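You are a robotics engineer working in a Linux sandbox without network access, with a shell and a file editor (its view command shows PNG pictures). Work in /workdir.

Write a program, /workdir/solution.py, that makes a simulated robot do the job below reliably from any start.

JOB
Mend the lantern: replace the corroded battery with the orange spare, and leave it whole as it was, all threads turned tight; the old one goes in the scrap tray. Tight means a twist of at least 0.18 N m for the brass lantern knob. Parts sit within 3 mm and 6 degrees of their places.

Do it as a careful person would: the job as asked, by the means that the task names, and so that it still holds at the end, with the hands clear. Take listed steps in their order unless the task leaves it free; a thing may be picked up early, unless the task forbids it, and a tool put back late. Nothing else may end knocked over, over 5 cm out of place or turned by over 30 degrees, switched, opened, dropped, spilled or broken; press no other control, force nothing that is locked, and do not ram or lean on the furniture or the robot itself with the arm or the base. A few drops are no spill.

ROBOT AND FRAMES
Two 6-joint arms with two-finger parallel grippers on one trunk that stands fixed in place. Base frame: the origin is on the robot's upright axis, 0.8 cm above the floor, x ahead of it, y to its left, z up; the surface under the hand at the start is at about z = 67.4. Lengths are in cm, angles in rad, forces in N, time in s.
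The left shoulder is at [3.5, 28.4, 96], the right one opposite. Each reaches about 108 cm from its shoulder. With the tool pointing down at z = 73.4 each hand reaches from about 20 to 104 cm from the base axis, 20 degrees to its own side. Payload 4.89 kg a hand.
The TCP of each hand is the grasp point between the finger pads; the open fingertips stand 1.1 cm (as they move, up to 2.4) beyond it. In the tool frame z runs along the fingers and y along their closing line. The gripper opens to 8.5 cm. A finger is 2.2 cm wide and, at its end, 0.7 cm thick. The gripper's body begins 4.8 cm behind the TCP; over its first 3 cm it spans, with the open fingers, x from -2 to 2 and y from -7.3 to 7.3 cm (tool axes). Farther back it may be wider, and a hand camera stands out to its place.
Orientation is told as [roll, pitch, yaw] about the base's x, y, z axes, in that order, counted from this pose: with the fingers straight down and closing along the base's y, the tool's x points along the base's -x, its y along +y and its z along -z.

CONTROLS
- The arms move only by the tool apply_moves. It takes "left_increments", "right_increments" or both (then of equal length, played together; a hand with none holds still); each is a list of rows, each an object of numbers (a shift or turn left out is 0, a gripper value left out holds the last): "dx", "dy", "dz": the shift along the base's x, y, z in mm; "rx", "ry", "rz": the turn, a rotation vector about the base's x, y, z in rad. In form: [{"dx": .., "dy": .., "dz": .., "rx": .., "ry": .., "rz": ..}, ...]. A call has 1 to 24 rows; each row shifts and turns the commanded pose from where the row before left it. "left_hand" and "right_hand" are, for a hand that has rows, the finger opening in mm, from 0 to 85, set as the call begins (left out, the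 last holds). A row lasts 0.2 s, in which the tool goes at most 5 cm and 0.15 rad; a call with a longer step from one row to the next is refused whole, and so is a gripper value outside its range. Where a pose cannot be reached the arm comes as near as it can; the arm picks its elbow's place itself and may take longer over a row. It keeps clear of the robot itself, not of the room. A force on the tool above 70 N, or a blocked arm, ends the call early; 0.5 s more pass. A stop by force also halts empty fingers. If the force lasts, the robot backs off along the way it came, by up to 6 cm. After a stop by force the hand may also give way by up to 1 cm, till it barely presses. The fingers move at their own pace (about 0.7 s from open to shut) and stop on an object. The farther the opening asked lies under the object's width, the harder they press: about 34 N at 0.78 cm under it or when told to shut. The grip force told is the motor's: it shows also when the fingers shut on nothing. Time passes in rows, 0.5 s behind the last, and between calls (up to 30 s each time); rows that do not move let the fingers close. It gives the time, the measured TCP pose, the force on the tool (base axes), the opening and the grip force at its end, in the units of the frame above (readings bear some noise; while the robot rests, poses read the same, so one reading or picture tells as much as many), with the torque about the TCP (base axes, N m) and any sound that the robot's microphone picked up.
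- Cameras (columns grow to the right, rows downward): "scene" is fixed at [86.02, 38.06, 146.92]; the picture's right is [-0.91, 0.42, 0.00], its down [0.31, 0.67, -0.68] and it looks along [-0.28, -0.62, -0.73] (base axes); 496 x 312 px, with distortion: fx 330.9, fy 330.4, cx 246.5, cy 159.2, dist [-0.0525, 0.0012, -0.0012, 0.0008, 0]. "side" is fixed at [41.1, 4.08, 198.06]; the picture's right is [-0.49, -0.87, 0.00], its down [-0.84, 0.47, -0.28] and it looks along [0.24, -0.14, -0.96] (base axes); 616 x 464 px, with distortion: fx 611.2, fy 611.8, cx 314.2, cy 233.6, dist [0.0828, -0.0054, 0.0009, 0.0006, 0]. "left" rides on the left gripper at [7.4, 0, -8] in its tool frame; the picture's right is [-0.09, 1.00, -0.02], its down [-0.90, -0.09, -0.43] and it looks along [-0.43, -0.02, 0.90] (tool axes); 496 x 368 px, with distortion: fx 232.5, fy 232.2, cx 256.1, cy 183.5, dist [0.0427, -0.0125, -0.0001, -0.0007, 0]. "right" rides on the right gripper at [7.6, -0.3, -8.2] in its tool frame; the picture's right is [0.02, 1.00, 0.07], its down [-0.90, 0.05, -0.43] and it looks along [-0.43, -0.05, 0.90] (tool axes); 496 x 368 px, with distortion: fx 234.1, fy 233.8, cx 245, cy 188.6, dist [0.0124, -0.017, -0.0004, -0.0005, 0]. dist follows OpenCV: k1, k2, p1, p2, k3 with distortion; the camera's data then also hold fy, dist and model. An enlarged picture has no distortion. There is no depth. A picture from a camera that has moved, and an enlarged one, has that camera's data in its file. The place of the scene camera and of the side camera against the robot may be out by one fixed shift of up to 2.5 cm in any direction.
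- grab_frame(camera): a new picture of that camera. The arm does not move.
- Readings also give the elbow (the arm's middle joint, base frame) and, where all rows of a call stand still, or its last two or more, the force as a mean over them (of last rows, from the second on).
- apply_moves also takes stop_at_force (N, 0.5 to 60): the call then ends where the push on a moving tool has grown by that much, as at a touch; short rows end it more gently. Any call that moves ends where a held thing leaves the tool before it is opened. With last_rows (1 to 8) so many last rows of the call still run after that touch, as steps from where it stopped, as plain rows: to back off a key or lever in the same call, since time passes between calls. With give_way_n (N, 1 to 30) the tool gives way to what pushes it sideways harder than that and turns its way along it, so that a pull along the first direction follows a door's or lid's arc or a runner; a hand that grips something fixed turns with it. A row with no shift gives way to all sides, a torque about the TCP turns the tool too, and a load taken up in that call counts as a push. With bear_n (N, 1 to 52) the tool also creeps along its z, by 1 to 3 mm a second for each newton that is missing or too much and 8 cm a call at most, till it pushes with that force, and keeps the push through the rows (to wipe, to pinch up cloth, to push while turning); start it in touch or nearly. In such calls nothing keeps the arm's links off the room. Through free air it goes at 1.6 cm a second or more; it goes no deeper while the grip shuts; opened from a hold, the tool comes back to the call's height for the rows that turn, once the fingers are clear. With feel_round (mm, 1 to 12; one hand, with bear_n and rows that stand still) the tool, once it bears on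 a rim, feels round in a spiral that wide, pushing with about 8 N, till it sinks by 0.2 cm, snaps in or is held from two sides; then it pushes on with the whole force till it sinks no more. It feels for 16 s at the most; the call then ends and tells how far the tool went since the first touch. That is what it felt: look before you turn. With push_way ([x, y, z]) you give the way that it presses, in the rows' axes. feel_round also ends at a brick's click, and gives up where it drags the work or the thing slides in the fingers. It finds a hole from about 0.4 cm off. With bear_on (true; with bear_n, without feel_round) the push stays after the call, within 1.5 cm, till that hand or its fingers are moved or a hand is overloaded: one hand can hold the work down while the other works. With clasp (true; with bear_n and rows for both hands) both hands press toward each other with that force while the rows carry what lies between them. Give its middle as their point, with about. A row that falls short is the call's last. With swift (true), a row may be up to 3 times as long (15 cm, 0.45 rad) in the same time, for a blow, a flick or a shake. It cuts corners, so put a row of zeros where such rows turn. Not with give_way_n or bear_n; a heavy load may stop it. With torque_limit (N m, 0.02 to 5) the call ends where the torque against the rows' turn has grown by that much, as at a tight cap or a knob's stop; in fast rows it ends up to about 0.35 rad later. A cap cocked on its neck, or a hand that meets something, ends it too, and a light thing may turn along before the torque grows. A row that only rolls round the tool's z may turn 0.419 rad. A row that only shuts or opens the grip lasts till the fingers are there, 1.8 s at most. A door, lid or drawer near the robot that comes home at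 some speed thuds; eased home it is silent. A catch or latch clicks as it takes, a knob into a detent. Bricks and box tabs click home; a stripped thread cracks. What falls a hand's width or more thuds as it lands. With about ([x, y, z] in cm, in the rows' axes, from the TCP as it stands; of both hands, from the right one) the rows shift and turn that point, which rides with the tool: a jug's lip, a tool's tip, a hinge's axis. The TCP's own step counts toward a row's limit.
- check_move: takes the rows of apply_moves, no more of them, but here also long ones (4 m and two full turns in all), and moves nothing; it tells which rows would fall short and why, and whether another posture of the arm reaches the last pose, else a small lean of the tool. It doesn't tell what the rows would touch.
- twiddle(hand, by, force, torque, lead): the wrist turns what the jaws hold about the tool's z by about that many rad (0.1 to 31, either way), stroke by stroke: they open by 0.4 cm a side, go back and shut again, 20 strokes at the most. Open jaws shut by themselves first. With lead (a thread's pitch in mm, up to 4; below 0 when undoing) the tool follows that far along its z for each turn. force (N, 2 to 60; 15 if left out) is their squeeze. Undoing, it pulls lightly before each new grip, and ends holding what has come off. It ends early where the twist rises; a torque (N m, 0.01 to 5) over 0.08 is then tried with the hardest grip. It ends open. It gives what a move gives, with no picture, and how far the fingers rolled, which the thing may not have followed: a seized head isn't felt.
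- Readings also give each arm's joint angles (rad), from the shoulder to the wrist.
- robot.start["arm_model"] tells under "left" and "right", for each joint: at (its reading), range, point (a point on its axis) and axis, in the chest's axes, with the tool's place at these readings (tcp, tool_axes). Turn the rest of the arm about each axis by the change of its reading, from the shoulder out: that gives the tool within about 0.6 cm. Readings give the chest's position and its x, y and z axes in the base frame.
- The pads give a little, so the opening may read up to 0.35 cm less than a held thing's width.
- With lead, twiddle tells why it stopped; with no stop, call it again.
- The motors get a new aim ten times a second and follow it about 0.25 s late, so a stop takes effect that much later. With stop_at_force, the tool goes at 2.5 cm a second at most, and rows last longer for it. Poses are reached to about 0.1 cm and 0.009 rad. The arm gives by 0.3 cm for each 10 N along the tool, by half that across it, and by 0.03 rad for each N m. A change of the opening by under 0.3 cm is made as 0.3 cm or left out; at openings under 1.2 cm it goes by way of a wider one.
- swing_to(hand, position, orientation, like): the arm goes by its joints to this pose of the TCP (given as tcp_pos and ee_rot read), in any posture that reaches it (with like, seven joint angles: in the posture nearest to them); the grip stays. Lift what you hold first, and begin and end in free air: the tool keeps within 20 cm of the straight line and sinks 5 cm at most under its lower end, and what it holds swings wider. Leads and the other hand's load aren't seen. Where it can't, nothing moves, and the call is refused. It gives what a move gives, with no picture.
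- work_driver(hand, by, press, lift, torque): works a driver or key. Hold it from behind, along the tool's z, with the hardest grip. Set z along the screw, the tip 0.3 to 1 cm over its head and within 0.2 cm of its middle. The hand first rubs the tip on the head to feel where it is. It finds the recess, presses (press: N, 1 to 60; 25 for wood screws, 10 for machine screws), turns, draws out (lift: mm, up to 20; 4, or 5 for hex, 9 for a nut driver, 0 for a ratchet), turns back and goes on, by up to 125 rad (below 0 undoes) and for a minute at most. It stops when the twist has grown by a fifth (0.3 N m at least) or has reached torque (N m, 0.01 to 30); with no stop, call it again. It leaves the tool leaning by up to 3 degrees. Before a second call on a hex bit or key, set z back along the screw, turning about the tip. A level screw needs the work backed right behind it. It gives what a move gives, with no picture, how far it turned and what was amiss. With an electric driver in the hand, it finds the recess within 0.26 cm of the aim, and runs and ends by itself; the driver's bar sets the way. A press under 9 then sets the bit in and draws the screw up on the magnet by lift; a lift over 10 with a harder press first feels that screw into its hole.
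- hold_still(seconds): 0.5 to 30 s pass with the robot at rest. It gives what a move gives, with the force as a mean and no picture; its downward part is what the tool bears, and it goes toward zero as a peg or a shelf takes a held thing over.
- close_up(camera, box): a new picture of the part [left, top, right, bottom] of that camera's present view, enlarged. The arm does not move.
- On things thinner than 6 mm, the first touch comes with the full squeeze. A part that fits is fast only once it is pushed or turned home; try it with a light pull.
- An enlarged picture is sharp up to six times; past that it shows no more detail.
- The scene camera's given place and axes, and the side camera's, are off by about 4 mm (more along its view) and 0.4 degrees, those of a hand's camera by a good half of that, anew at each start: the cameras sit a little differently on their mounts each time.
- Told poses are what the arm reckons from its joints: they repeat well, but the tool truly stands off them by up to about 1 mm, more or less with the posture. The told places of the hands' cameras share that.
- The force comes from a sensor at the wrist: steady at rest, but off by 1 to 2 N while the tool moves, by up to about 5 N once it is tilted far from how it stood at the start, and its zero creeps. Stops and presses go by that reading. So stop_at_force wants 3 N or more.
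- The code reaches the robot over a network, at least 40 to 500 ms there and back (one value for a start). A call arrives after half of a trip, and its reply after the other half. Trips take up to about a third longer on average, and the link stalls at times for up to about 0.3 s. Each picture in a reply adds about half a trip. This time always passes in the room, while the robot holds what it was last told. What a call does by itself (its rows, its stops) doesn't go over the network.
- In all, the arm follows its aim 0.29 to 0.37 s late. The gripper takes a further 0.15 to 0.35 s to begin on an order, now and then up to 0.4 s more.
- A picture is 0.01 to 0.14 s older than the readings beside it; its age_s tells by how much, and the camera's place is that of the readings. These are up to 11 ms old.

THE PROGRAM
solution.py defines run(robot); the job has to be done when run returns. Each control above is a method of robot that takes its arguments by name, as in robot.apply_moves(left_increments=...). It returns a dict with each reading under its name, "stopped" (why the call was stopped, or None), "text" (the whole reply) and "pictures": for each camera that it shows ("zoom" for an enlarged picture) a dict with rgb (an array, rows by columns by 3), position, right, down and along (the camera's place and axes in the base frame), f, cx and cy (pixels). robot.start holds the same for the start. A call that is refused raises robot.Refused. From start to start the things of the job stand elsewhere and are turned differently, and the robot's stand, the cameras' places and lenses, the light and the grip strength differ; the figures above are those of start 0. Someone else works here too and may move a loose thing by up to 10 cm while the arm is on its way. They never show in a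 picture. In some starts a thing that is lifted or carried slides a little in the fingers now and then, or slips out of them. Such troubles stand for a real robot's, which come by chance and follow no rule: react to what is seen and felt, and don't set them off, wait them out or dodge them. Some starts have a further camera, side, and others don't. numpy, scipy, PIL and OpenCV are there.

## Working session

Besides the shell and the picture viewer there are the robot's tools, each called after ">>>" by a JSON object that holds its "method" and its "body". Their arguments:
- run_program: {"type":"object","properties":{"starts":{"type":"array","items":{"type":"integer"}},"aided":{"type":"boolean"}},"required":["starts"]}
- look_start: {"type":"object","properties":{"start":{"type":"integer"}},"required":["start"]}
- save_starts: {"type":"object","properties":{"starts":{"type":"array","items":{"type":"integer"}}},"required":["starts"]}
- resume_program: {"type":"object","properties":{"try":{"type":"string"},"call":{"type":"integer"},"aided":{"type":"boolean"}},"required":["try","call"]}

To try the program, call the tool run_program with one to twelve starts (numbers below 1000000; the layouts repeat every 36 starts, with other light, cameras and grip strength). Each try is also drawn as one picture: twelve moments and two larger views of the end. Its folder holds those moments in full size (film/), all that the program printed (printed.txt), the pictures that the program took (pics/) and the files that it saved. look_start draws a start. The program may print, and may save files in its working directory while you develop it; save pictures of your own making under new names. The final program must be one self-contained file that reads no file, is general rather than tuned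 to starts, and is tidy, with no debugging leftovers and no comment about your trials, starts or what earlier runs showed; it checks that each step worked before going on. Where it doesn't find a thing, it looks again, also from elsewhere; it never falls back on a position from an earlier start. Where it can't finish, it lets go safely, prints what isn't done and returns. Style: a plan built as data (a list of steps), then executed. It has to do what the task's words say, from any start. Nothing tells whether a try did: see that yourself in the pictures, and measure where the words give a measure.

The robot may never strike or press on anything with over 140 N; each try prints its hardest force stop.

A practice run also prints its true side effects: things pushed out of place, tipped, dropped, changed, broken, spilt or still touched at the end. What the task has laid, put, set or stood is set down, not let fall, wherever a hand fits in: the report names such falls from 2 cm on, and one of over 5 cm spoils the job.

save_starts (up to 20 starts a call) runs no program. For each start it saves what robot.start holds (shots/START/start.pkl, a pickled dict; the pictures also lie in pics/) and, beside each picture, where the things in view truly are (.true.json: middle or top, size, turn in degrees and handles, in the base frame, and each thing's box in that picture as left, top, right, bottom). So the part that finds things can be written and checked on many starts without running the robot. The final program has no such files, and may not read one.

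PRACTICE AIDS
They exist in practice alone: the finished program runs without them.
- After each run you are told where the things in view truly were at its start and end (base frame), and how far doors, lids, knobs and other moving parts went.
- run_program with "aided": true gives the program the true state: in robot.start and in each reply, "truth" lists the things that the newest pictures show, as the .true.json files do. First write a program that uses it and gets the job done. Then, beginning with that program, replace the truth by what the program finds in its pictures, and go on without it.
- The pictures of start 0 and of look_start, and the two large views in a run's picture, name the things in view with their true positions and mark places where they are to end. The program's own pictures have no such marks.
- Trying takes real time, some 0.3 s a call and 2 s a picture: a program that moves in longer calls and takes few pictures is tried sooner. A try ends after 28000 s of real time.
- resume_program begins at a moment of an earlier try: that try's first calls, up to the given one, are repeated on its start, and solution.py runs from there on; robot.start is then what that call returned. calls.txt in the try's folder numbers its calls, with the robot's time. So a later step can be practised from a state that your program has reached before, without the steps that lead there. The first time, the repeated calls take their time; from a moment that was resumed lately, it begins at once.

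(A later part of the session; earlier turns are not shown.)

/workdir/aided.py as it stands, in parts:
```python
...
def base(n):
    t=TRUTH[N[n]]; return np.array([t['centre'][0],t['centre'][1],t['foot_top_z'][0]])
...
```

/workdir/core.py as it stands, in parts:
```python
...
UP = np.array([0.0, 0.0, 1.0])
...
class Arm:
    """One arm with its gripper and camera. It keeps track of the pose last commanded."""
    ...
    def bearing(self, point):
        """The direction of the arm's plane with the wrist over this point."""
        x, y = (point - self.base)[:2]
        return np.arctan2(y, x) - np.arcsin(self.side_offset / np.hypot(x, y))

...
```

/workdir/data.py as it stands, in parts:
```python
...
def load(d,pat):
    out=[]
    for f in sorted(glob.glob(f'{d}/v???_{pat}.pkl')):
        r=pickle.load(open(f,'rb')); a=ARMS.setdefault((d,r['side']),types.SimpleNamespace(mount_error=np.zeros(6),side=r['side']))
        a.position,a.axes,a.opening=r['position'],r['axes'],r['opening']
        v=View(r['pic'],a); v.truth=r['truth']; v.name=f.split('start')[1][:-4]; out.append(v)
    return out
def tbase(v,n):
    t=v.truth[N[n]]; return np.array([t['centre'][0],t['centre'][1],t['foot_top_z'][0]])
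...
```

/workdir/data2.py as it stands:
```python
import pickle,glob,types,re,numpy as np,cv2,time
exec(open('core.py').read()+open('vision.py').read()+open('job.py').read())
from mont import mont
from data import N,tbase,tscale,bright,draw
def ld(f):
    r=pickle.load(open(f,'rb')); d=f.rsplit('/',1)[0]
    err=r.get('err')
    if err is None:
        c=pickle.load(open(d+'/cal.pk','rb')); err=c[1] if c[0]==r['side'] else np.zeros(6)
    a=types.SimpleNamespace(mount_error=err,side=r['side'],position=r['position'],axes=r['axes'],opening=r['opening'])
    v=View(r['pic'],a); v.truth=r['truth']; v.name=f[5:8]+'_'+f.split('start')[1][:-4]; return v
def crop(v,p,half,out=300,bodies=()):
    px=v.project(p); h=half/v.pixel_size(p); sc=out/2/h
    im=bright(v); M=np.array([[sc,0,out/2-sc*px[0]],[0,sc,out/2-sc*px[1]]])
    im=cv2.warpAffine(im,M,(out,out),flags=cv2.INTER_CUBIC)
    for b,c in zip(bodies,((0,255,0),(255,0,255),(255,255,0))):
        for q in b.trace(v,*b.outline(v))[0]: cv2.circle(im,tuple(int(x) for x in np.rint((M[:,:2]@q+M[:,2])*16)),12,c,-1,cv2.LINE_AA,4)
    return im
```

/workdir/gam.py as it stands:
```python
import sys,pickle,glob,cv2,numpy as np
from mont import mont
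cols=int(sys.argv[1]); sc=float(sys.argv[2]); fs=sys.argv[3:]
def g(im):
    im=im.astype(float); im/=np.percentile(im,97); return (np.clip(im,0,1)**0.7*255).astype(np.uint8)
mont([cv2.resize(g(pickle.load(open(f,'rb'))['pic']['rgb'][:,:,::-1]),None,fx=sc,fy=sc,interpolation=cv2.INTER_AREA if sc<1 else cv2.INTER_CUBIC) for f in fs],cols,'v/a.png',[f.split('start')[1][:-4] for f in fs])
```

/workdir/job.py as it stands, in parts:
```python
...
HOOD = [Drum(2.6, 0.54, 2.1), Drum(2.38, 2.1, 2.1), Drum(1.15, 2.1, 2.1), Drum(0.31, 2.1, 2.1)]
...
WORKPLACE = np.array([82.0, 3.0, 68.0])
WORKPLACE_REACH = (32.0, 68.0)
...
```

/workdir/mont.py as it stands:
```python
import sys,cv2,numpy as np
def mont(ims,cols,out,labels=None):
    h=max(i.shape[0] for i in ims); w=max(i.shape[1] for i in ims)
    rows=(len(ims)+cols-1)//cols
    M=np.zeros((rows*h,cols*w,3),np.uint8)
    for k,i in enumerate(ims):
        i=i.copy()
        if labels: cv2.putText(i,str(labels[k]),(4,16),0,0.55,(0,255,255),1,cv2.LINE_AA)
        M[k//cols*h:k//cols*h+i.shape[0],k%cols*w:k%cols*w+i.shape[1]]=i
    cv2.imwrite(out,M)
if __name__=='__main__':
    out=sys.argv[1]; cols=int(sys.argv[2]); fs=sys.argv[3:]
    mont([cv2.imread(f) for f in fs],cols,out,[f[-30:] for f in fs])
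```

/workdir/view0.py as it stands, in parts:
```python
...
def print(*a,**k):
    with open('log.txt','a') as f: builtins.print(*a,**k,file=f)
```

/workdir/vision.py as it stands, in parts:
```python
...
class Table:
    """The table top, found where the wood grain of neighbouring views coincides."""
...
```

```bash
cd /workdir && python3 gam.py 3 0.8 runs/014_start0/v03[2356]*.pkl runs/014_start3/v03[45]*.pkl; grep -n "^15[2-5]" runs/014_start0/calls.txt | cut -c1-400; grep -A6 "> grasp" runs/014_start0/log.txt | grep "^ *\." | cut -c1-120 | head -24
```

```text
152:152 363.4 s apply_moves
153:153 365.5 s apply_moves
154:154 367.1 s apply_moves
155:155 370.2 s apply_moves
   . 73 190.5 r [84.84, -14.93, 82.59] [0.0, 0.164] F [-0.1, 0.2, 0.0] T -0.01 w 8.53
   . 74 192.5 r [84.86, -14.91, 79.96] [0.0, 0.164] F [-0.2, 0.0, 0.4] T 0.01 w 7.05
   . 75 194.6 r [84.88, -14.91, 77.84] [0.0, 0.164] F [-0.3, 0.4, -0.1] T 0.0 w 7.05
   . 76 195.8 r [84.77, -14.86, 77.85] [0.0, 0.164] F [-0.3, -0.7, -0.5] T 0.0 w 7.05
   . 77 197.1 r [84.86, -14.9, 77.76] [0.0, 0.164] F [-0.5, -0.1, -0.1] T 0.0 w 7.05
   . 78 198.9 r [84.85, -14.89, 77.8] [0.0, 0.164] F [-0.1, -0.3, -0.2] T 0.0 w 5.21
   . 86 217.7 r [84.84, -14.88, 82.58] [0.0, 0.169] F [-0.2, 0.3, 0.0] T -0.01 w 8.53
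   . 87 220.0 r [84.84, -14.89, 78.53] [0.0, 0.169] F [-0.5, -0.1, 0.4] T 0.0 w 6.8
   . 88 222.4 r [84.82, -14.89, 75.24] [0.0, 0.169] F [-0.2, -0.2, 0.1] T 0.01 w 6.8
   . 89 224.8 r [84.82, -14.89, 75.26] [0.0, 0.169] F [-0.7, -0.1, 0.5] T 0.01 w 5.0
   . 99 246.0 r [83.87, -14.22, 82.56] [-0.003, -0.601] F [0.3, -0.3, -0.1] T 0.0 w 8.53
   . 100 248.8 r [83.87, -14.15, 78.06] [-0.003, -0.601] F [0.3, -0.6, 0.3] T 0.0 w 2.32
   . 101 251.3 r [83.88, -14.16, 74.99] [-0.003, -0.601] F [-0.1, 0.0, 0.6] T 0.0 w 2.32
   . 102 252.5 r [83.79, -14.13, 74.99] [-0.003, -0.601] F [0.0, -0.4, 0.6] T 0.0 w 2.32
   . 103 253.8 r [83.82, -14.25, 75.0] [-0.003, -0.601] F [-0.5, -0.1, 0.6] T 0.0 w 2.32
   . 104 255.0 r [83.81, -14.22, 75.0] [-0.003, -0.601] F [-0.1, -0.5, 0.5] T 0.0 w 2.32
   . 119 294.4 r [79.16, 9.15, 82.64] [0.0, 0.455] F [0.1, 0.1, 0.2] T -0.02 w 8.48
   . 120 297.1 r [79.18, 9.17, 76.79] [0.0, 0.455] F [0.0, -0.4, 0.1] T -0.01 w 3.08
   . 121 299.5 r [79.13, 9.12, 73.7] [0.0, 0.455] F [-0.2, 0.1, -0.1] T -0.01 w 3.08
   . 122 301.4 r [79.13, 9.11, 73.7] [0.0, 0.455] F [-0.2, 0.0, 0.2] T 0.0 w 1.27
   . 135 328.7 r [76.31, -8.76, 82.62] [0.0, 0.126] F [0.0, -0.2, 0.0] T 0.0 w 8.53
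   . 136 330.9 r [76.33, -8.76, 77.09] [0.0, 0.126] F [0.2, 0.2, 0.0] T 0.0 w 6.83
   . 137 333.4 r [76.28, -8.74, 73.82] [0.0, 0.126] F [-0.3, -0.4, 0.3] T -0.01 w 6.83
   . 138 335.8 r [76.27, -8.74, 73.82] [0.0, 0.126] F [0.1, 0.0, -0.1] T -0.01 w 5.05
```

View /workdir/v/a.png

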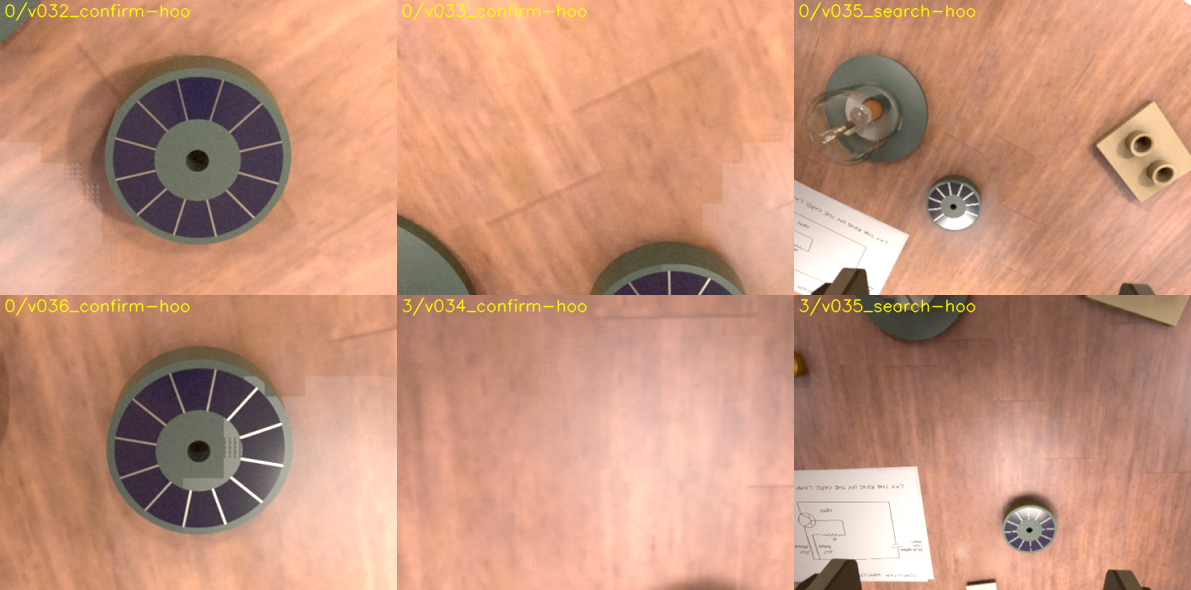

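View /workdir/runs/014_start3/film.png

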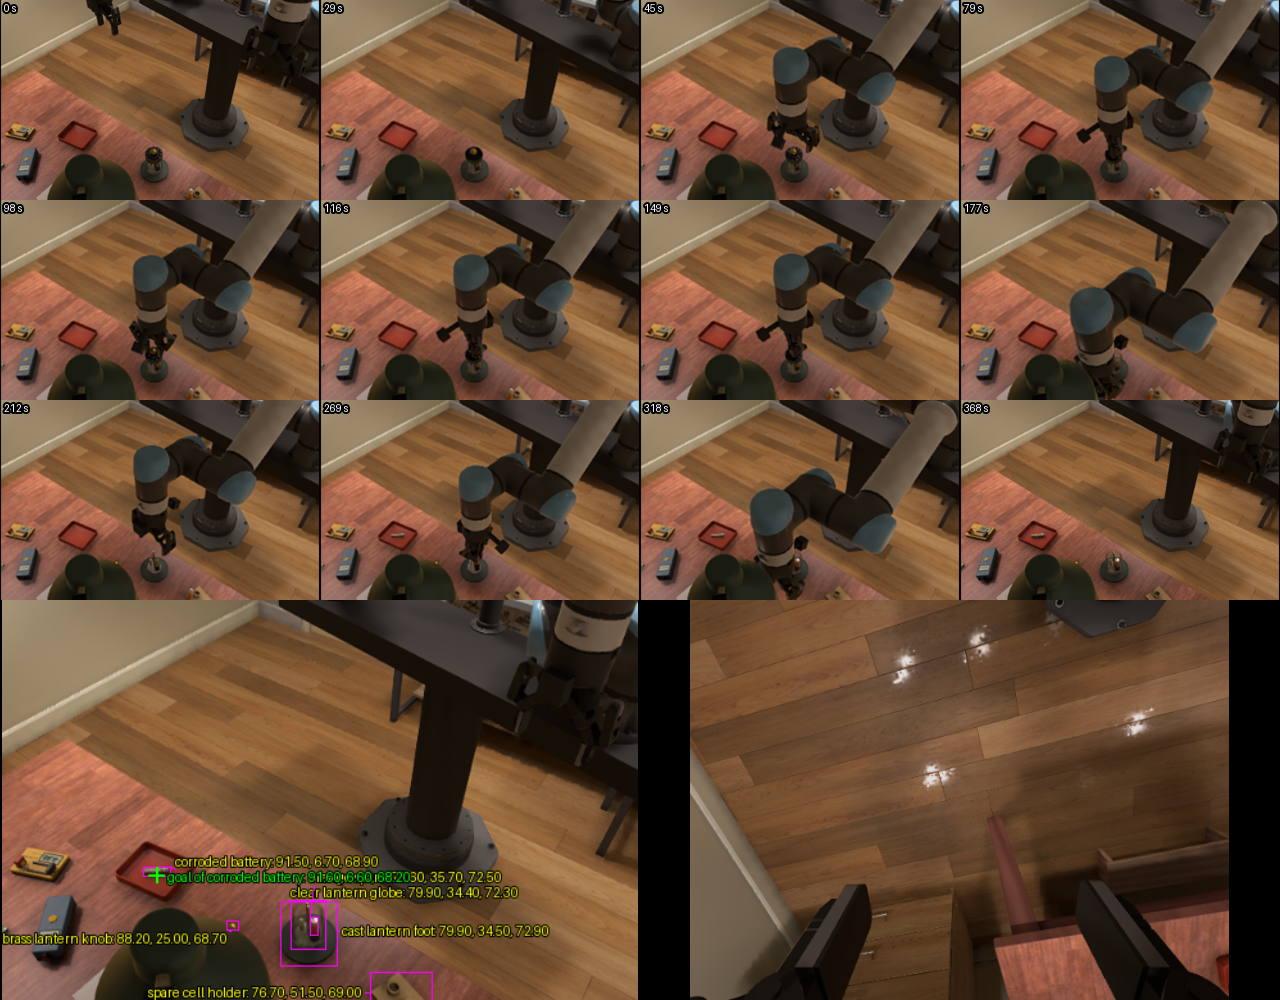

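```bash
cd /workdir
python3 - <<'EOF'
import cv2,glob,json
from mont import mont
mont([cv2.resize(cv2.imread(glob.glob(f'shots/{s}/pics/*scene.png')[0]),None,fx=.75,fy=.75,interpolation=cv2.INTER_AREA) for s in range(20)],4,'v/a.png',[str(s) for s in range(20)])
names={}
for s in range(20):
    for f in glob.glob(f'shots/{s}/pics/*.true.json'):
        j=json.load(open(f))
        for t in (j if isinstance(j,list) else j.get('things',[])): names.setdefault(t['name'],[]).append(t.get('size',[0,0,0])[2])
print({k:max(v) for k,v in names.items()})
EOF
```

```text
Traceback (most recent call last):
  File "<stdin>", line 8, in <module>
IndexError: list index out of range
```

View /workdir/v/a.png

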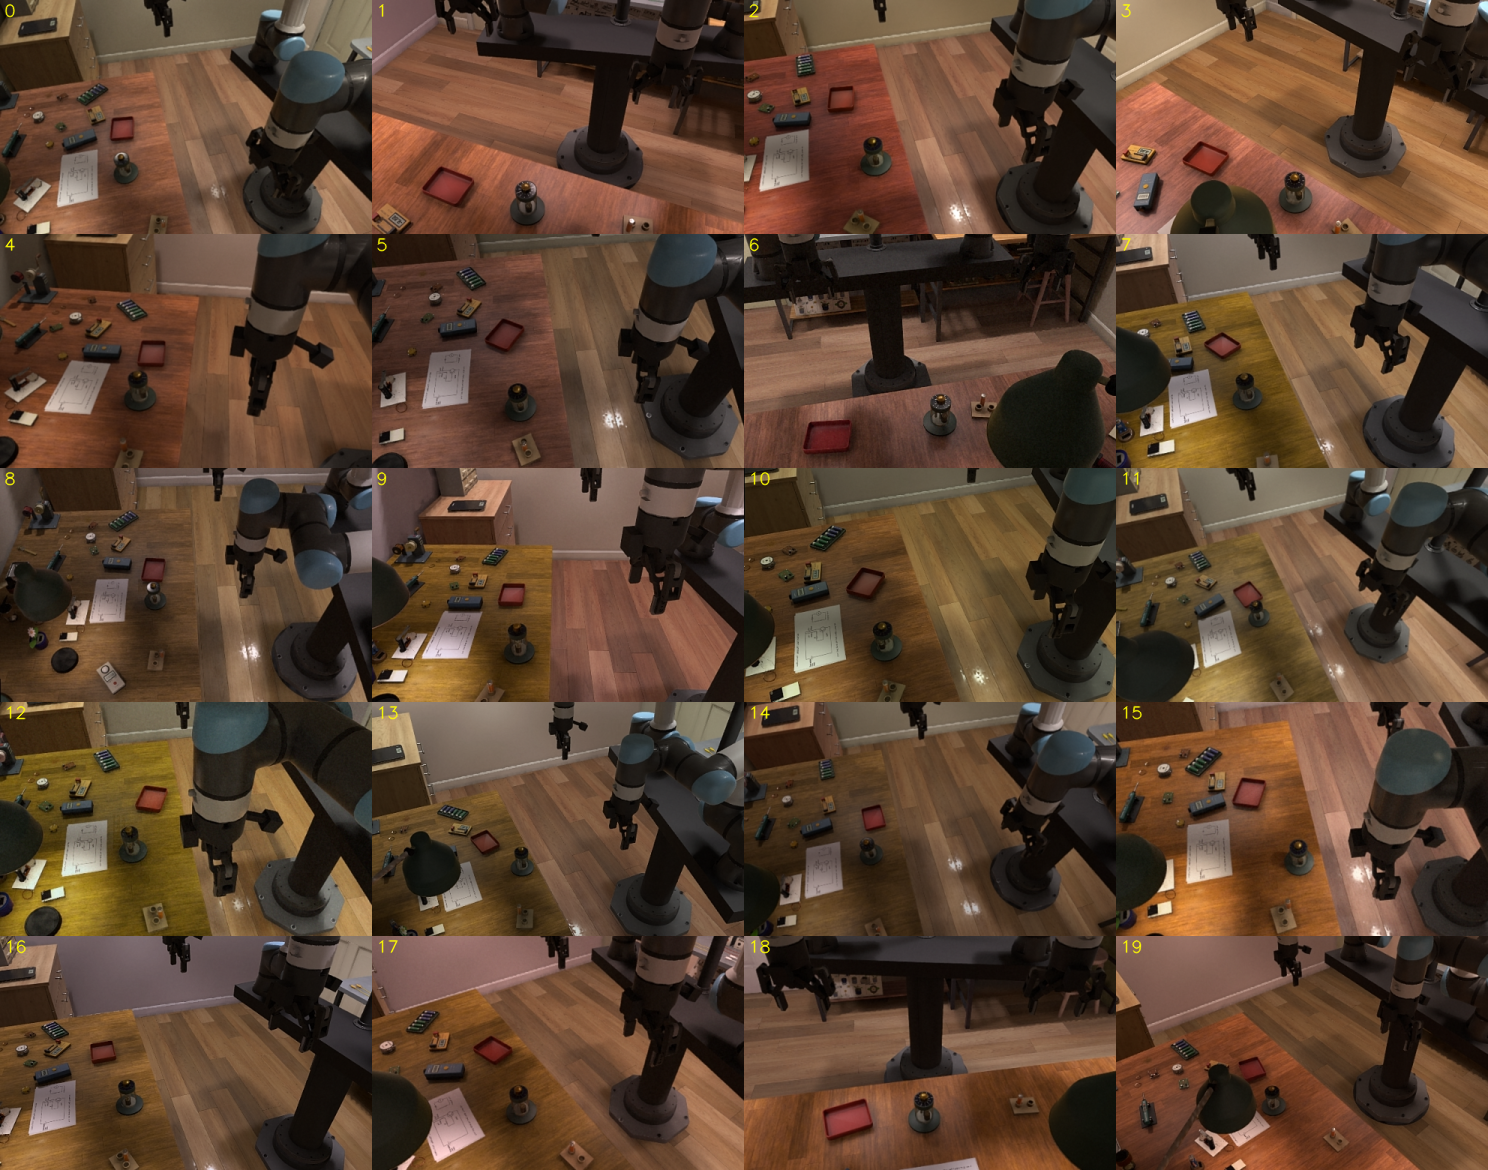

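```bash
cd /workdir && python3 - <<'EOF'
import cv2,glob,json
from mont import mont
fs=[f for s in range(20) for f in glob.glob(f'shots/{s}/pics/*side.png')]
mont([cv2.resize(cv2.imread(f),None,fx=.55,fy=.55,interpolation=cv2.INTER_AREA) for f in fs],4,'v/a.png',[f.split('/')[1] for f in fs])
EOF
cp v/a.png v/b.png; python3 gam.py 4 0.6 runs/014_start3/v00[4567]*.pkl  runs/014_start6/v00[4567]*.pkl
```

```text
(no output)
```

View /workdir/v/b.png

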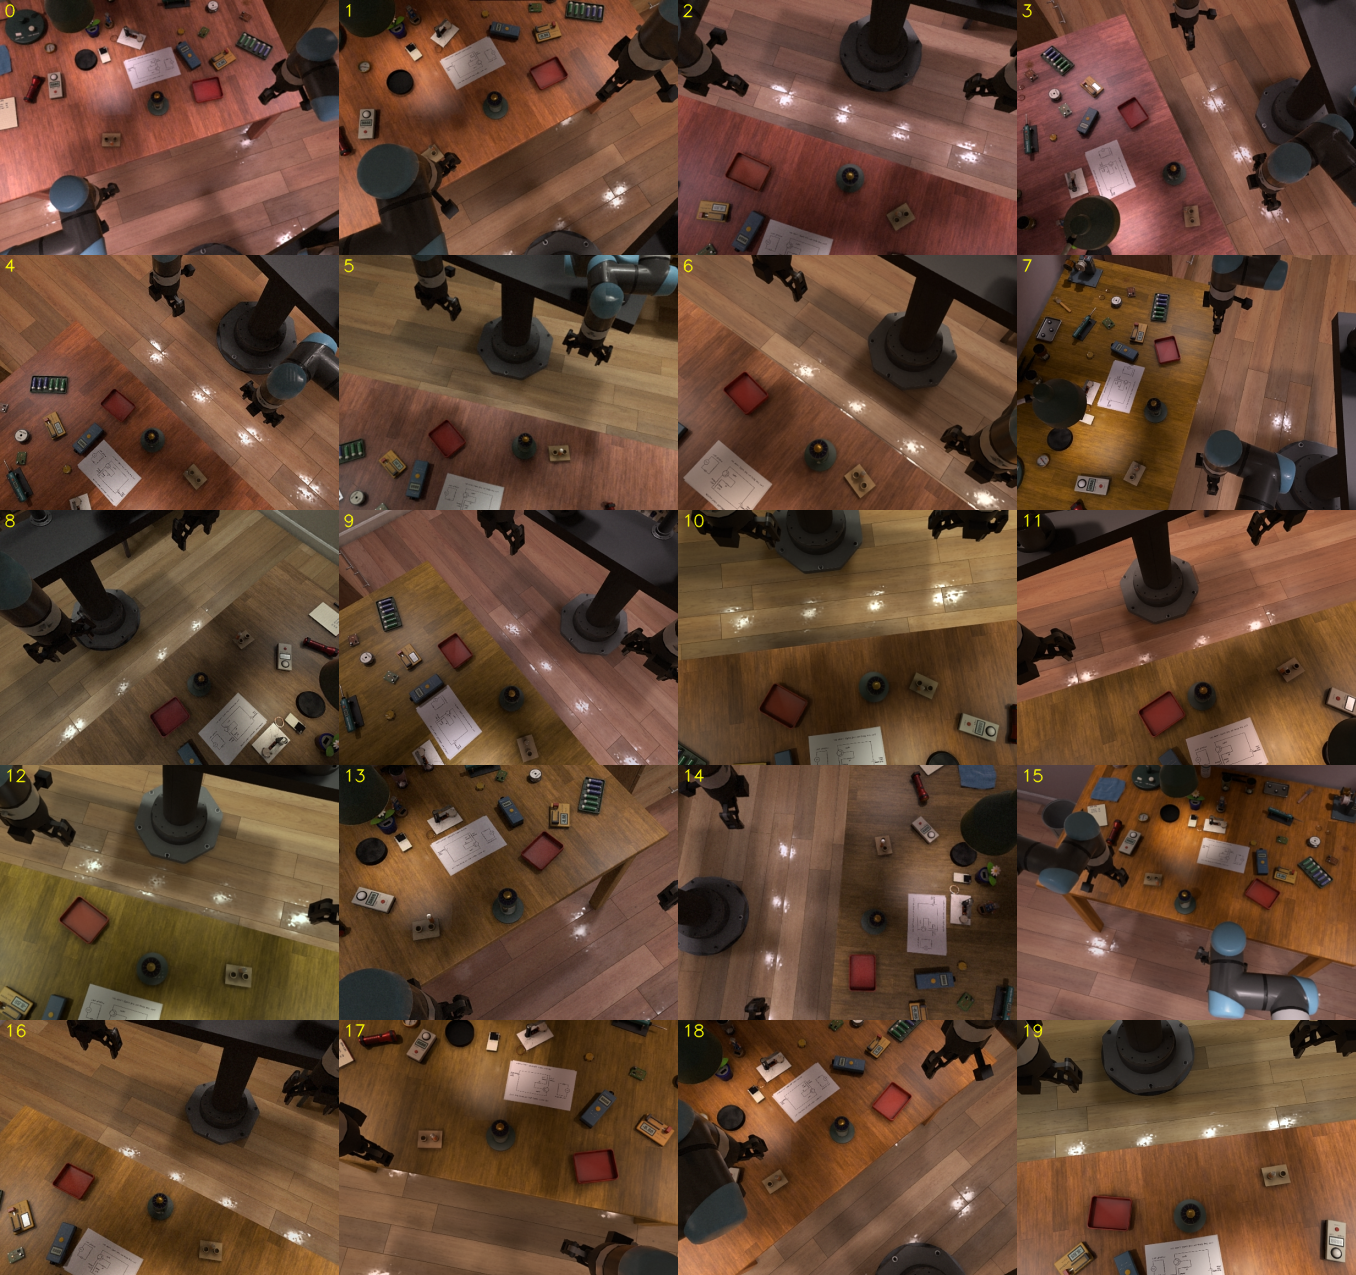

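View /workdir/v/a.png

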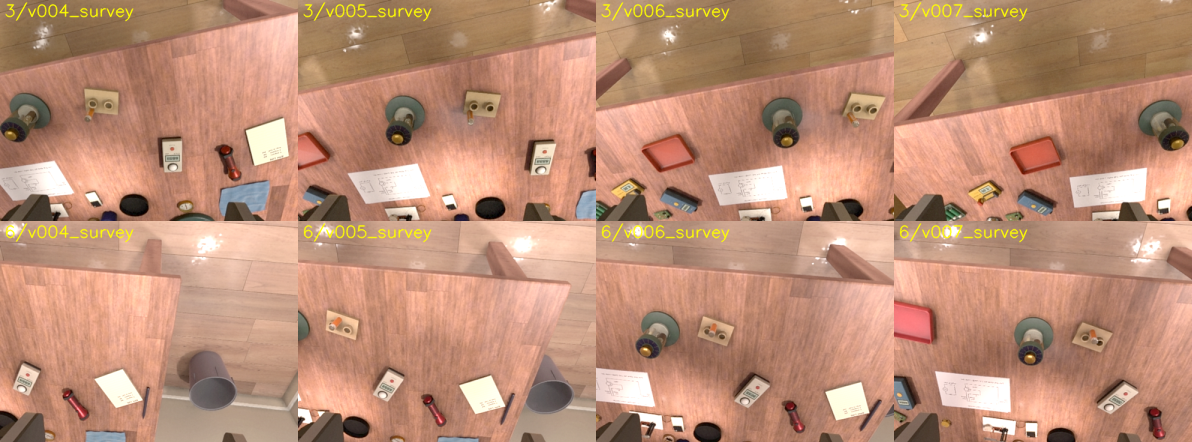

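```bash
cd /workdir && cat > t13.py <<'EOF'
# lamp shade position: fit a cone silhouette to the dark region in both fixed cameras
from data2 import *
from scipy.stats import theilslopes
from scipy.optimize import minimize
for s in (0,3,7,8,14,15):
    st=pickle.load(open(f'shots/{s}/start.pkl','rb'))
    arms={}; vs=[]
    for f in sorted(glob.glob(f'runs/014_start{s}/v00[0-7]*')):
        v=ld(f); v.arm=arms.setdefault(v.arm.side,v.arm); vs.append(v)
    T=Table(vs,WORKPLACE,WORKPLACE_REACH); top=T.inset>0; cols=top.sum(0)>40
    x=T.grid[top.argmax(0),0,0][cols]; y=T.grid[0,cols,1]; m,c,*_=theilslopes(x,y,method='joint')
    n=np.array([1,-m,0])/np.hypot(1,m); t=np.cross(UP,n); L=tbase(vs[-1],'foot'); o=np.array([c,0,L[2]])
    a=np.linspace(0,6.28,40); ring=np.c_[np.cos(a),np.sin(a),0*a]
    D={k:np.clip((0.45-st['pictures'][k]['rgb'][...,0]/np.percentile(st['pictures'][k]['rgb'][...,0],70))*4,-1,1) for k in('scene','side')}
    def cost(p):
        pts=np.r_[p[:3]+p[3]*ring,p[:3]+2.2*ring+12*UP]; e=0
        for k in D:
            P=st['pictures'][k]; q=(pts-P['position'])@np.c_[P['right'],P['down'],P['along']]; px=q[:,:2]/q[:,2:]*P['f']+[P['cx'],P['cy']]
            e-=(D[k]*cv2.fillConvexPoly(np.zeros(D[k].shape),cv2.convexHull(np.int32(px*16)),1,8,4)).sum()*(q[0,2]/P['f'])**2
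        return e
    best=min((np.r_[L+n*(d-(L-o)@n)+t*l+h*UP,7.5] for d in range(36,52) for l in range(0,32,2) for h in range(30,48,2)),key=cost)
    print(s,'edge angle %.0f lantern depth %.1f spare %.1f tray %.1f | lamp depth %.1f left %.1f height %.1f'%(np.degrees(-np.arctan(m)),(L-o)@n,(tbase(vs[-1],'spare')-o)@n,(tbase(vs[-1],'tray')-o)@n,(best[:3]-o)@n,(best[:3]-L)@t,best[2]-L[2]),round(cost(best)), (np.array([95.5,46,0])-o)@n if s==3 else '')
EOF
python3 t13.py
lg(){ awk "/$2/{f=1} f" runs/014_start$1/log.txt | sed 's/^ *//' | cut -c1-150 | head -$3; }; lg 2 '^> unscrew' 22;  grep -B7 "fell short" runs/014_start2/log.txt | sed 's/^ *//' | cut -c1-150 | head -40
```

```text
0 edge angle -11 lantern depth 19.9 spare 9.7 tray 19.6 | lamp depth 51.0 left 20.0 height 30.0 -133 
3 edge angle 12 lantern depth 10.0 spare 11.7 tray 15.5 | lamp depth 40.0 left 10.0 height 30.0 -162 27.65422795433125
7 edge angle -8 lantern depth 15.6 spare 15.6 tray 19.1 | lamp depth 40.0 left 14.0 height 30.0 -239 
8 edge angle 3 lantern depth 17.4 spare 14.3 tray 18.6 | lamp depth 47.0 left 22.0 height 32.0 -147 
14 edge angle -9 lantern depth 15.6 spare 16.5 tray 12.6 | lamp depth 40.0 left 24.0 height 32.0 -251 
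> unscrew knob
> reach_knob knob -2.78
> sight_knob -3.07
> find_foot -3.07
. 37 70.5 l [81.46, 5.71, 85.24] [-0.004, -3.072] F [0.3, -0.2, 0.2] T 0.03 w 8.52
< best_near v16 1.50 = (0.45,B[81.46  5.7  70.76])
< find_foot = v16
< sight_knob = (0.46,0.06)
. 39 73.0 l [81.45, 5.71, 84.37] [-0.003, -3.068] F [1.1, -0.5, -0.7] T 0.03 w 3.31
. 40 74.4 l [81.44, 5.77, 82.78] [-0.003, -3.068] F [-0.2, 0.0, 0.1] T 0.03 w 3.31
. 41 75.3 l [81.41, 5.73, 82.85] [-0.003, -3.068] F [0.0, -0.2, 0.3] T 0.02 w 3.31
. 42 76.2 l [81.53, 5.71, 82.9] [-0.003, -3.068] F [-0.2, -0.2, 0.9] T 0.01 w 3.31
. 43 77.1 l [81.42, 5.73, 82.87] [-0.003, -3.068] F [-0.1, -0.5, 1.0] T 0.02 w 3.31
< reach_knob = 0.06
. 44 78.4 l [81.43, 5.73, 82.88] [-0.003, -3.068] F [0.0, -0.6, 0.9] T 0.02 w 3.31
. 45 83.0 l [81.43, 5.72, 82.97] [0.0, 2.485] F [-5.5, 3.0, 25.4] T -0.01 w 2.23
. 46 84.3 l [81.43, 5.72, 82.97] [0.0, 2.487] F [0.9, 0.6, -5.3] T 0.0 w 2.23
. 47 85.2 l [81.43, 5.72, 82.97] [0.0, 2.487] F [0.2, 0.9, -1.1] T -0.01 w 2.23
. 48 89.5 l [81.42, 5.7, 82.95] [-0.002, -3.072] F [-0.2, -1.1, -0.3] T 0.01 w 3.31
. 49 94.2 l [81.43, 5.7, 83.04] [0.0, 2.485] F [-1.6, 0.8, 7.4] T -0.02 w 2.16
. 50 95.4 l [81.43, 5.7, 83.04] [0.0, 2.485] F [0.4, 0.0, -5.2] T 0.0 w 2.16
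. 51 96.3 l [81.43, 5.7, 83.04] [0.0, 2.485] F [-0.5, 0.2, -1.2] T -0.01 w 2.16
< sight_tray = False
< tray_stance = ([ 87.93 -24.68  74.82],2.17,-0.85)
< tray_stance = ([ 87.93 -24.68  74.82],2.17,-0.85)
> lower [ 87.93 -24.68  74.82] 2.17 -0.85
. 115 244.1 l [87.9, -24.69, 87.89] [0.852, 2.159] F [-0.4, 1.8, -1.8] T -0.07 w 1.27
. 116 245.7 l [87.91, -24.66, 77.89] [0.854, 2.156] F [0.3, 3.5, -1.6] T -0.22 w 1.27
. 117 247.6 l [88.06, -24.86, 77.57] [0.869, 2.143] F [0.1, 1.9, -1.5] T -0.1 w 1.27 the left forearm leant on something, up to 51 N hardest press of 
!! lower the left arm fell short of its aim
!! scrap the left arm fell short of its aim
> recover
. 118 248.9 l [88.07, -24.86, 77.55] [0.869, 2.143] F [0.5, 1.9, -1.7] T -0.14 w 1.27 the left forearm leant on something, up to 52 N hardest press of
> set_down
> lower [82.99 31.   75.62] 0.03 -0.00
. 119 254.4 l [77.62, 0.33, 86.07] [-0.016, 2.362] F [-0.1, -0.4, 0.1] T 0.0 w 1.27 the left forearm leant on something, up to 52 N hardest press of b
!! lower the left arm fell short of its aim
!! set_down the left arm fell short of its aim
!! recover the left arm fell short of its aimTraceback (most recent call last):
  File "/workdir/t13.py", line 22, in <module>
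    print(s,'edge angle %.0f lantern depth %.1f spare %.1f tray %.1f | lamp depth %.1f left %.1f height %.1f'%(np.degrees(-np.arctan(m)),(L-o)@n,(tbase(vs[-1],'spare')-o)@n,(tbase(vs[-1],'tray')-o)@n,(best[:3]-o)@n,(best[:3]-L)@t,best[2]-L[2]),round(cost(best)), (np.array([95.5,46,0])-o)@n if s==3 else '')
                                                                                                                                                                              ~~~~~^^^^^^^^^^^^^^^
  File "/workdir/data.py", line 15, in tbase
    t=v.truth[N[n]]; return np.array([t['centre'][0],t['centre'][1],t['foot_top_z'][0]])
      ~~~~~~~^^^^^^
KeyError: 'scrap tray'
```

```bash
cd /workdir
python3 - <<'EOF'
from data2 import *
st=pickle.load(open('shots/2/start.pkl','rb')); r=types.SimpleNamespace(start=st)
for x in ('left','right'):
    a=Arm(r,x,dict(st)); print(a.base.round(1),a.span,a.side_offset,a.wrist_link,a.tool_length,a.bearing(np.array([88.07,-24.86,77])),a.bearing(np.array([77.62,.33,77])))
m=st['arm_model']['left']
for k in m: print(k,np.round(m[k],2).tolist())
EOF
grep -A12 "^ *\. 119" runs/014_start2/log.txt | cut -c1-130|sed 's/^ *//'; grep -A16 "confirm old" runs/014_start2/log.txt | cut -c1-130|sed 's/^ *//' | head -12;  grep -B14 -A12 "floor was not" runs/014_start9/log.txt | sed 's/^ *//' | cut -c1-170 | head -40
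```

```text
[ 6. 42. 96.] 81.70457838867671 -13.400875000000001 10.002765000000007 24.207331 -0.556637700467842 -0.364459343471741
[  6. -42.  96.] 81.7036692880542 13.396394 10.007992000000002 24.202956 0.045409579039912884 0.37202803993367045
at [-0.08, 0.04, 0.0, 1.81, 1.86, 1.57, -0.08]
range [[-2.97, 2.97], [-1.66, 1.95], [0.0, 0.0], [0.03, 2.86], [-1.15, 4.76], [-2.97, 2.97], [-3.05, 3.05]]
point [[6.0, 42.0, 0.0], [7.07, 28.24, 0.0], [7.07, 28.24, 0.0], [7.93, 41.45, 42.46], [45.43, 44.36, 31.41], [46.41, 31.7, 31.41], [56.38, 32.47, 21.41]]
axis [[0.0, 0.0, -1.0], [-0.08, 1.0, 0.0], [0.0, 0.0, 0.0], [-0.08, 1.0, 0.0], [0.08, -1.0, 0.0], [1.0, 0.08, -0.0], [0.0, 0.0, 1.0]]
. 119 254.4 l [77.62, 0.33, 86.07] [-0.016, 2.362] F [-0.1, -0.4, 0.1] T 0.0 w 1.27 the left forearm leant on something, up to 
!! lower the left arm fell short of its aim
!! set_down the left arm fell short of its aim
!! recover the left arm fell short of its aim
> recover
. 120 255.7 l [77.62, 0.33, 86.07] [-0.017, 2.361] F [0.0, -0.4, 0.2] T 0.0 w 1.27 hardest press of base, trunk or arm so far: 52
> set_down
> lower [82.99 31.   75.62] 0.03 -0.00
. 121 260.8 l [82.99, 30.99, 87.83] [-0.005, 0.036] F [0.9, -0.5, 0.1] T 0.01 w 1.27 hardest press of base, trunk or arm so far
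. 122 262.5 l [82.99, 31.0, 78.65] [-0.005, 0.028] F [0.3, 0.1, 0.1] T 0.02 w 1.27 hardest press of base, trunk or arm so far: 
. 123 264.1 l [83.01, 30.99, 76.64] [-0.005, 0.028] F [1.0, -0.2, 1.2] T 0.02 w 1.27 hardest press of base, trunk or arm so far
. 124 266.6 l [83.04, 30.98, 75.71] [-0.005, 0.028] F [0.1, -0.8, 0.7] T 0.03 w 1.27 hardest press of base, trunk or arm so far
< lower = 0.09
> confirm old battery (B[83.06 30.98 70.76]) 0.03
. 128 281.2 l [83.0, 30.93, 85.33] [-0.004, -0.995] F [0.6, -0.1, -0.1] T 0.01 w 8.52 hardest press of base, trunk or arm so fa
. 129 282.2 l [83.0, 30.92, 85.33] [-0.003, -1.368] F [0.2, -0.9, 0.6] T 0.0 w 8.52 hardest press of base, trunk or arm so far:
. 131 283.9 l [82.99, 30.97, 85.34] [-0.002, 0.033] F [0.6, -0.8, 0.1] T 0.0 w 8.52 hardest press of base, trunk or arm so far:
< best_near v23 1.50 = (0.22,B[83.21 30.98 70.76])
< best_near v24 1.50 = (0.19,B[83.21 31.02 70.76])
< confirm = False
> search old battery
. 133 286.1 l [82.99, 30.97, 92.58] [-0.002, 0.03] F [-0.2, -0.4, -0.6] T 0.0 w 8.52 hardest press of base, trunk or arm so far
likely (0.23,B[83.21 30.98 75.41][ 0.  0. -1.])
> confirm old battery (B[83.21 30.98 75.41][ 0.  0. -1.],B[83.21 30.98 76.55][ 0.  0. -1.])
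. 135 292.4 l [83.15, 30.96, 85.28] [-0.004, -0.669] F [0.7, -0.3, 0.1] T 0.01 w 8.52 hardest press of base, trunk or arm so f
< tray_stance = ([ 84.91 -31.25  76.63],-2.75,-0.85)
> sight_tray
. 120 269.5 r [86.82, -30.5, 91.32] [0.0, -0.454] F [-0.6, -0.4, -0.1] T 0.0 w 1.3
. 121 271.3 r [86.76, -30.47, 91.32] [-0.003, 1.543] F [-0.4, 0.0, 0.6] T 0.0 w 1.3
< find_tray (v22) = ([ 86.5 -30.5  72.3],0.00)
< sight_tray = False
< tray_stance = ([ 84.83 -29.42  76.63],2.57,-0.85)
< tray_stance = ([ 84.83 -29.42  76.63],2.57,-0.85)
> lower [ 84.83 -29.42  76.63] 2.57 -0.85
. 123 275.0 r [84.86, -29.4, 90.12] [0.846, 2.564] F [-1.1, -2.2, -2.0] T 0.14 w 1.3
. 124 276.9 r [84.86, -29.41, 79.59] [0.853, 2.559] F [-0.9, -2.5, -0.7] T 0.17 w 1.3
. 125 278.6 r [84.85, -29.4, 77.66] [0.85, 2.559] F [-1.1, -2.6, -0.9] T 0.17 w 1.3
. 126 279.4 r [84.85, -29.38, 77.63] [0.85, 2.56] F [-1.0, -2.0, 0.4] T 0.13 w 1.3 stopped in row 1): the force on the tool changed by as muc
< lower = 1.00
!! scrap the tray's floor was not reached
> recover
. 127 280.8 r [84.84, -29.37, 77.62] [0.848, 2.561] F [-0.4, -2.6, 0.1] T 0.13 w 1.3
> set_down
> lower [80.    7.01 77.52] 1.13 -0.00
. 128 286.5 r [82.99, -15.36, 90.11] [0.002, 2.735] F [-1.7, 0.1, 0.0] T 0.0 w 1.3
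. 129 289.8 r [80.05, 7.01, 90.04] [0.0, 1.136] F [-0.3, -0.8, 0.0] T 0.0 w 1.3
. 130 291.5 r [80.04, 6.98, 80.51] [0.002, 1.131] F [-0.3, -0.5, 0.5] T 0.0 w 1.3
. 131 293.3 r [80.03, 7.0, 78.52] [0.002, 1.129] F [-0.7, -0.2, 0.3] T 0.02 w 1.3
. 132 295.8 r [80.1, 6.99, 77.53] [0.002, 1.129] F [-0.5, -0.1, 1.2] T 0.01 w 1.3 stopped in row 1d): the force on the tool changed by as mu
< lower = 0.01
. 133 298.1 r [80.04, 7.01, 87.41] [0.002, 1.129] F [-0.2, -0.3, -0.4] T -0.01 w 2.74
> scrap old batteryTraceback (most recent call last):
  File "<stdin>", line 6, in <module>
    return _wrapfunc(a, 'round', decimals=decimals, out=out)
    return _wrapit(obj, method, *args, **kwds)
    result = getattr(arr, method)(*args, **kwds)
numpy._core._exceptions._UFuncOutputCastingError: Cannot cast ufunc 'multiply' output from dtype('float64') to dtype('bool') with casting rule 'same_kind'
```

```bash
cd /workdir && for s in 4 6 8 14 15 16 19; do echo == $s; awk '/^> screw_down/{f=1} f' runs/014_start$s/log.txt | awk '/> tighten/{t=1;n=0} /< tighten/{t=0; print ""; print} t&&/^ *\./{n++; if(n>3){gsub(/[][,]/,""); printf "(z%s F%s T%s) ",$7,$13,$15}} /< sight_knob/{print} /stopped/{gsub(/[][,]/,""); print "  stop",$7,$9,"F",$11,$12,$13,"T",$15,$21}' | cut -c1-260 | head -22; done
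```

```text
== 4
   < sight_knob = (0.50,0.42)
  stop 75.8 -2.18 F -0.7 -0.3 1.0 T -0.04 2):
  < sight_knob = (0.49,0.00)
(z75.65 F20.8 T0.01) (z75.65 F29.0 T0.16) (z75.64 F37.8 T0.16) (z75.64 F43.3 T0.21) (z75.63 F46.4 T0.23) (z75.62 F48.2 T0.27) (z75.62 F51.1 T0.28) (z75.62 F53.3 T0.29) (z75.61 F54.5 T0.29) (z75.61 F2.6 T-0.02) (z78.06 F-0.2 T0.0) 
 < tighten = True
== 6
   < sight_knob = (0.46,0.54)
  stop 77.75 0.485 F 0.2 0.0 0.1 T -0.05 1):
  < sight_knob = (0.48,0.03)
(z77.74 F22.6 T0.04) (z77.74 F29.8 T0.14) (z77.74 F37.6 T0.21) (z77.73 F47.0 T0.3) (z77.74 F2.3 T0.07) (z80.13 F-0.6 T-0.02) 
 < tighten = True
== 8
   < sight_knob = (0.46,0.51)
  stop 80.13 -2.864 F 1.0 1.3 0.3 T -0.03 2):
  < sight_knob = (0.50,0.03)
(z80.33 F20.0 T0.0) (z80.26 F26.5 T0.15) (z80.12 F36.1 T0.21) (z79.81 F41.2 T0.31) (z79.81 F0.2 T0.02) (z82.78 F-0.8 T0.0) 
 < tighten = True
== 14
   < sight_knob = (0.50,0.57)
  stop 81.75 1.281 F -0.3 0.4 -0.1 T -0.12 9):
  < sight_knob = (0.54,0.00)
(z81.85 F20.6 T-0.01) (z81.43 F21.0 T0.21) (z81.43 F0.3 T0.08) (z84.36 F-0.2 T-0.02) 
 < tighten = False
   < sight_knob = (0.53,0.00)
  stop 81.82 2.901 F 1.2 -1.1 0.3 T -0.08 2):
  < sight_knob = (0.54,0.00)
(z81.84 F20.4 T0.01) (z81.43 F21.3 T0.22) (z81.43 F0.0 T0.04) (z84.36 F-0.1 T0.0) 
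 < tighten = False
   < sight_knob = (0.54,0.00)
  stop 81.8 2.896 F 0.0 0.1 0.9 T -0.1 2):
  < sight_knob = (0.53,0.00)
(z81.94 F20.6 T0.0) (z81.46 F21.9 T0.2) (z81.46 F0.9 T0.06) (z84.37 F0.1 T0.0) 
 < tighten = False
   < sight_knob = (0.53,0.00)
  stop 81.92 2.901 F 1.5 0.5 0.2 T -0.12 2):
  < sight_knob = (0.52,0.00)
(z81.87 F20.9 T0.06) (z81.42 F21.1 T0.26) (z81.42 F3.0 T-0.01) (z84.34 F0.2 T-0.01) 
 < tighten = False
   < sight_knob = (0.54,0.03)
  stop 81.85 2.897 F -0.6 -0.1 0.8 T -0.12 2):
== 15
   < sight_knob = (0.53,0.57)
  stop 82.57 2.075 F -1.8 -1.2 1.2 T -0.05 4:
  < sight_knob = (0.48,0.00)
(z82.58 F23.0 T0.01) (z82.54 F27.8 T0.09) (z82.49 F37.2 T0.08) (z82.45 F37.4 T0.06) (z82.42 F34.2 T0.06) (z82.42 F0.3 T0.0) (z85.0 F-0.3 T-0.03) 
 < tighten = False
   < sight_knob = (0.47,0.00)
  stop 82.55 2.47 F -1.4 -0.3 0.8 T -0.04 2:
  < sight_knob = (0.49,0.00)
(z82.58 F22.8 T0.01) (z82.56 F29.0 T0.07) (z82.55 F36.3 T0.06) (z82.54 F35.0 T0.09) (z82.51 F36.7 T0.08) (z82.51 F1.3 T0.02) (z85.04 F-0.2 T-0.03) 
 < tighten = False
   < sight_knob = (0.49,0.00)
  stop 82.63 2.497 F 0.1 -0.1 1.5 T -0.11 2:
  < sight_knob = (0.49,0.00)
(z82.61 F22.9 T0.0) (z82.6 F29.2 T0.11) (z82.55 F37.0 T0.08) (z82.54 F37.4 T0.09) (z82.52 F36.2 T0.12) (z82.53 F1.6 T0.04) (z85.02 F0.5 T-0.02) 
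 < tighten = False
   < sight_knob = (0.49,0.00)
  stop 82.56 2.501 F -0.4 -0.1 0.9 T -0.07 2:
  < sight_knob = (0.49,0.00)
(z82.57 F22.6 T-0.02) (z82.53 F27.8 T0.09) (z82.43 F37.1 T0.06) (z82.41 F33.2 T0.11) (z82.38 F41.3 T0.13) (z82.29 F38.3 T0.05) (z82.29 F0.5 T0.04) (z85.0 F-0.9 T-0.03) 
 < tighten = False
   < sight_knob = (0.47,0.00)
  stop 82.62 2.487 F 0.8 -0.7 1.3 T -0.2 2:
== 16
   < sight_knob = (0.50,0.54)
  stop 80.86 1.381 F -0.5 0.9 2.0 T -0.07 9):
  < sight_knob = (0.49,0.06)
(z80.81 F21.5 T-0.02) (z80.79 F27.5 T0.1) (z80.61 F34.1 T0.08) (z80.56 F33.1 T0.12) (z80.41 F37.3 T0.14) (z80.41 F1.0 T0.05) (z83.25 F0.3 T0.0) 
 < tighten = False
   < sight_knob = (0.48,0.03)
  stop 80.82 2.953 F -0.1 -0.2 1.9 T -0.08 2):
  < sight_knob = (0.48,0.09)
(z80.9 F22.1 T0.02) (z80.89 F28.1 T0.15) (z80.57 F34.2 T0.09) (z80.41 F32.8 T0.08) (z80.42 F0.4 T0.02) (z83.26 F-0.1 T0.0) 
 < tighten = False
   < sight_knob = (0.49,0.03)
  stop 80.86 3.004 F 0.8 -0.2 0.0 T -0.11 2):
  < sight_knob = (0.48,0.06)
(z80.82 F21.8 T0.01) (z80.81 F27.2 T0.23) (z80.37 F37.8 T0.2) (z80.37 F3.0 T0.13) (z83.14 F-0.6 T0.0) 
 < tighten = False
   < sight_knob = (0.48,0.06)
  stop 80.84 3.009 F 0.0 0.6 0.3 T -0.22 2):
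  < sight_knob = (0.51,0.06)
(z80.85 F21.2 T0.02) (z80.82 F29.1 T0.27) (z80.37 F37.1 T0.38) (z80.37 F1.6 T0.16) (z83.2 F0.0 T0.0) 
 < tighten = True
== 19
   < sight_knob = (0.49,0.60)
  stop 75.29 1.169 F -0.2 1.0 0.6 T -0.03 8:
  < sight_knob = (0.47,0.00)
(z75.32 F21.5 T-0.01) (z75.3 F29.4 T0.0) (z75.3 F28.8 T0.03) (z75.24 F32.1 T0.0) (z75.22 F29.8 T0.01) (z75.23 F2.0 T-0.03) (z77.66 F-0.3 T-0.01) 
 < tighten = False
   < sight_knob = (0.42,0.00)
  stop 75.24 2.402 F -0.7 0.1 0.2 T -0.03 3:
  < sight_knob = (0.46,0.00)
(z75.33 F21.2 T-0.04) (z75.28 F27.3 T0.07) (z75.24 F33.6 T0.14) (z75.18 F39.8 T0.19) (z74.98 F43.1 T0.23) (z74.97 F2.6 T-0.03) (z77.67 F-0.9 T-0.02) 
 < tighten = False
   < sight_knob = (0.46,0.00)
  stop 75.31 2.632 F -0.5 0.1 1.0 T -0.06 2:
  < sight_knob = (0.47,0.00)
(z75.32 F21.5 T0.01) (z75.32 F26.3 T0.21) (z75.12 F38.7 T0.1) (z74.95 F37.1 T-0.05) (z74.95 F0.9 T-0.01) (z77.66 F-0.9 T-0.01) 
 < tighten = False
   < sight_knob = (0.46,0.00)
  stop 75.37 2.625 F -0.1 0.7 0.3 T -0.05 2:
  < sight_knob = (0.48,0.00)
(z75.34 F21.2 T0.03) (z75.36 F26.5 T0.27) (z75.35 F-0.4 T0.01) (z77.71 F-0.9 T-0.02) 
 < tighten = True
```

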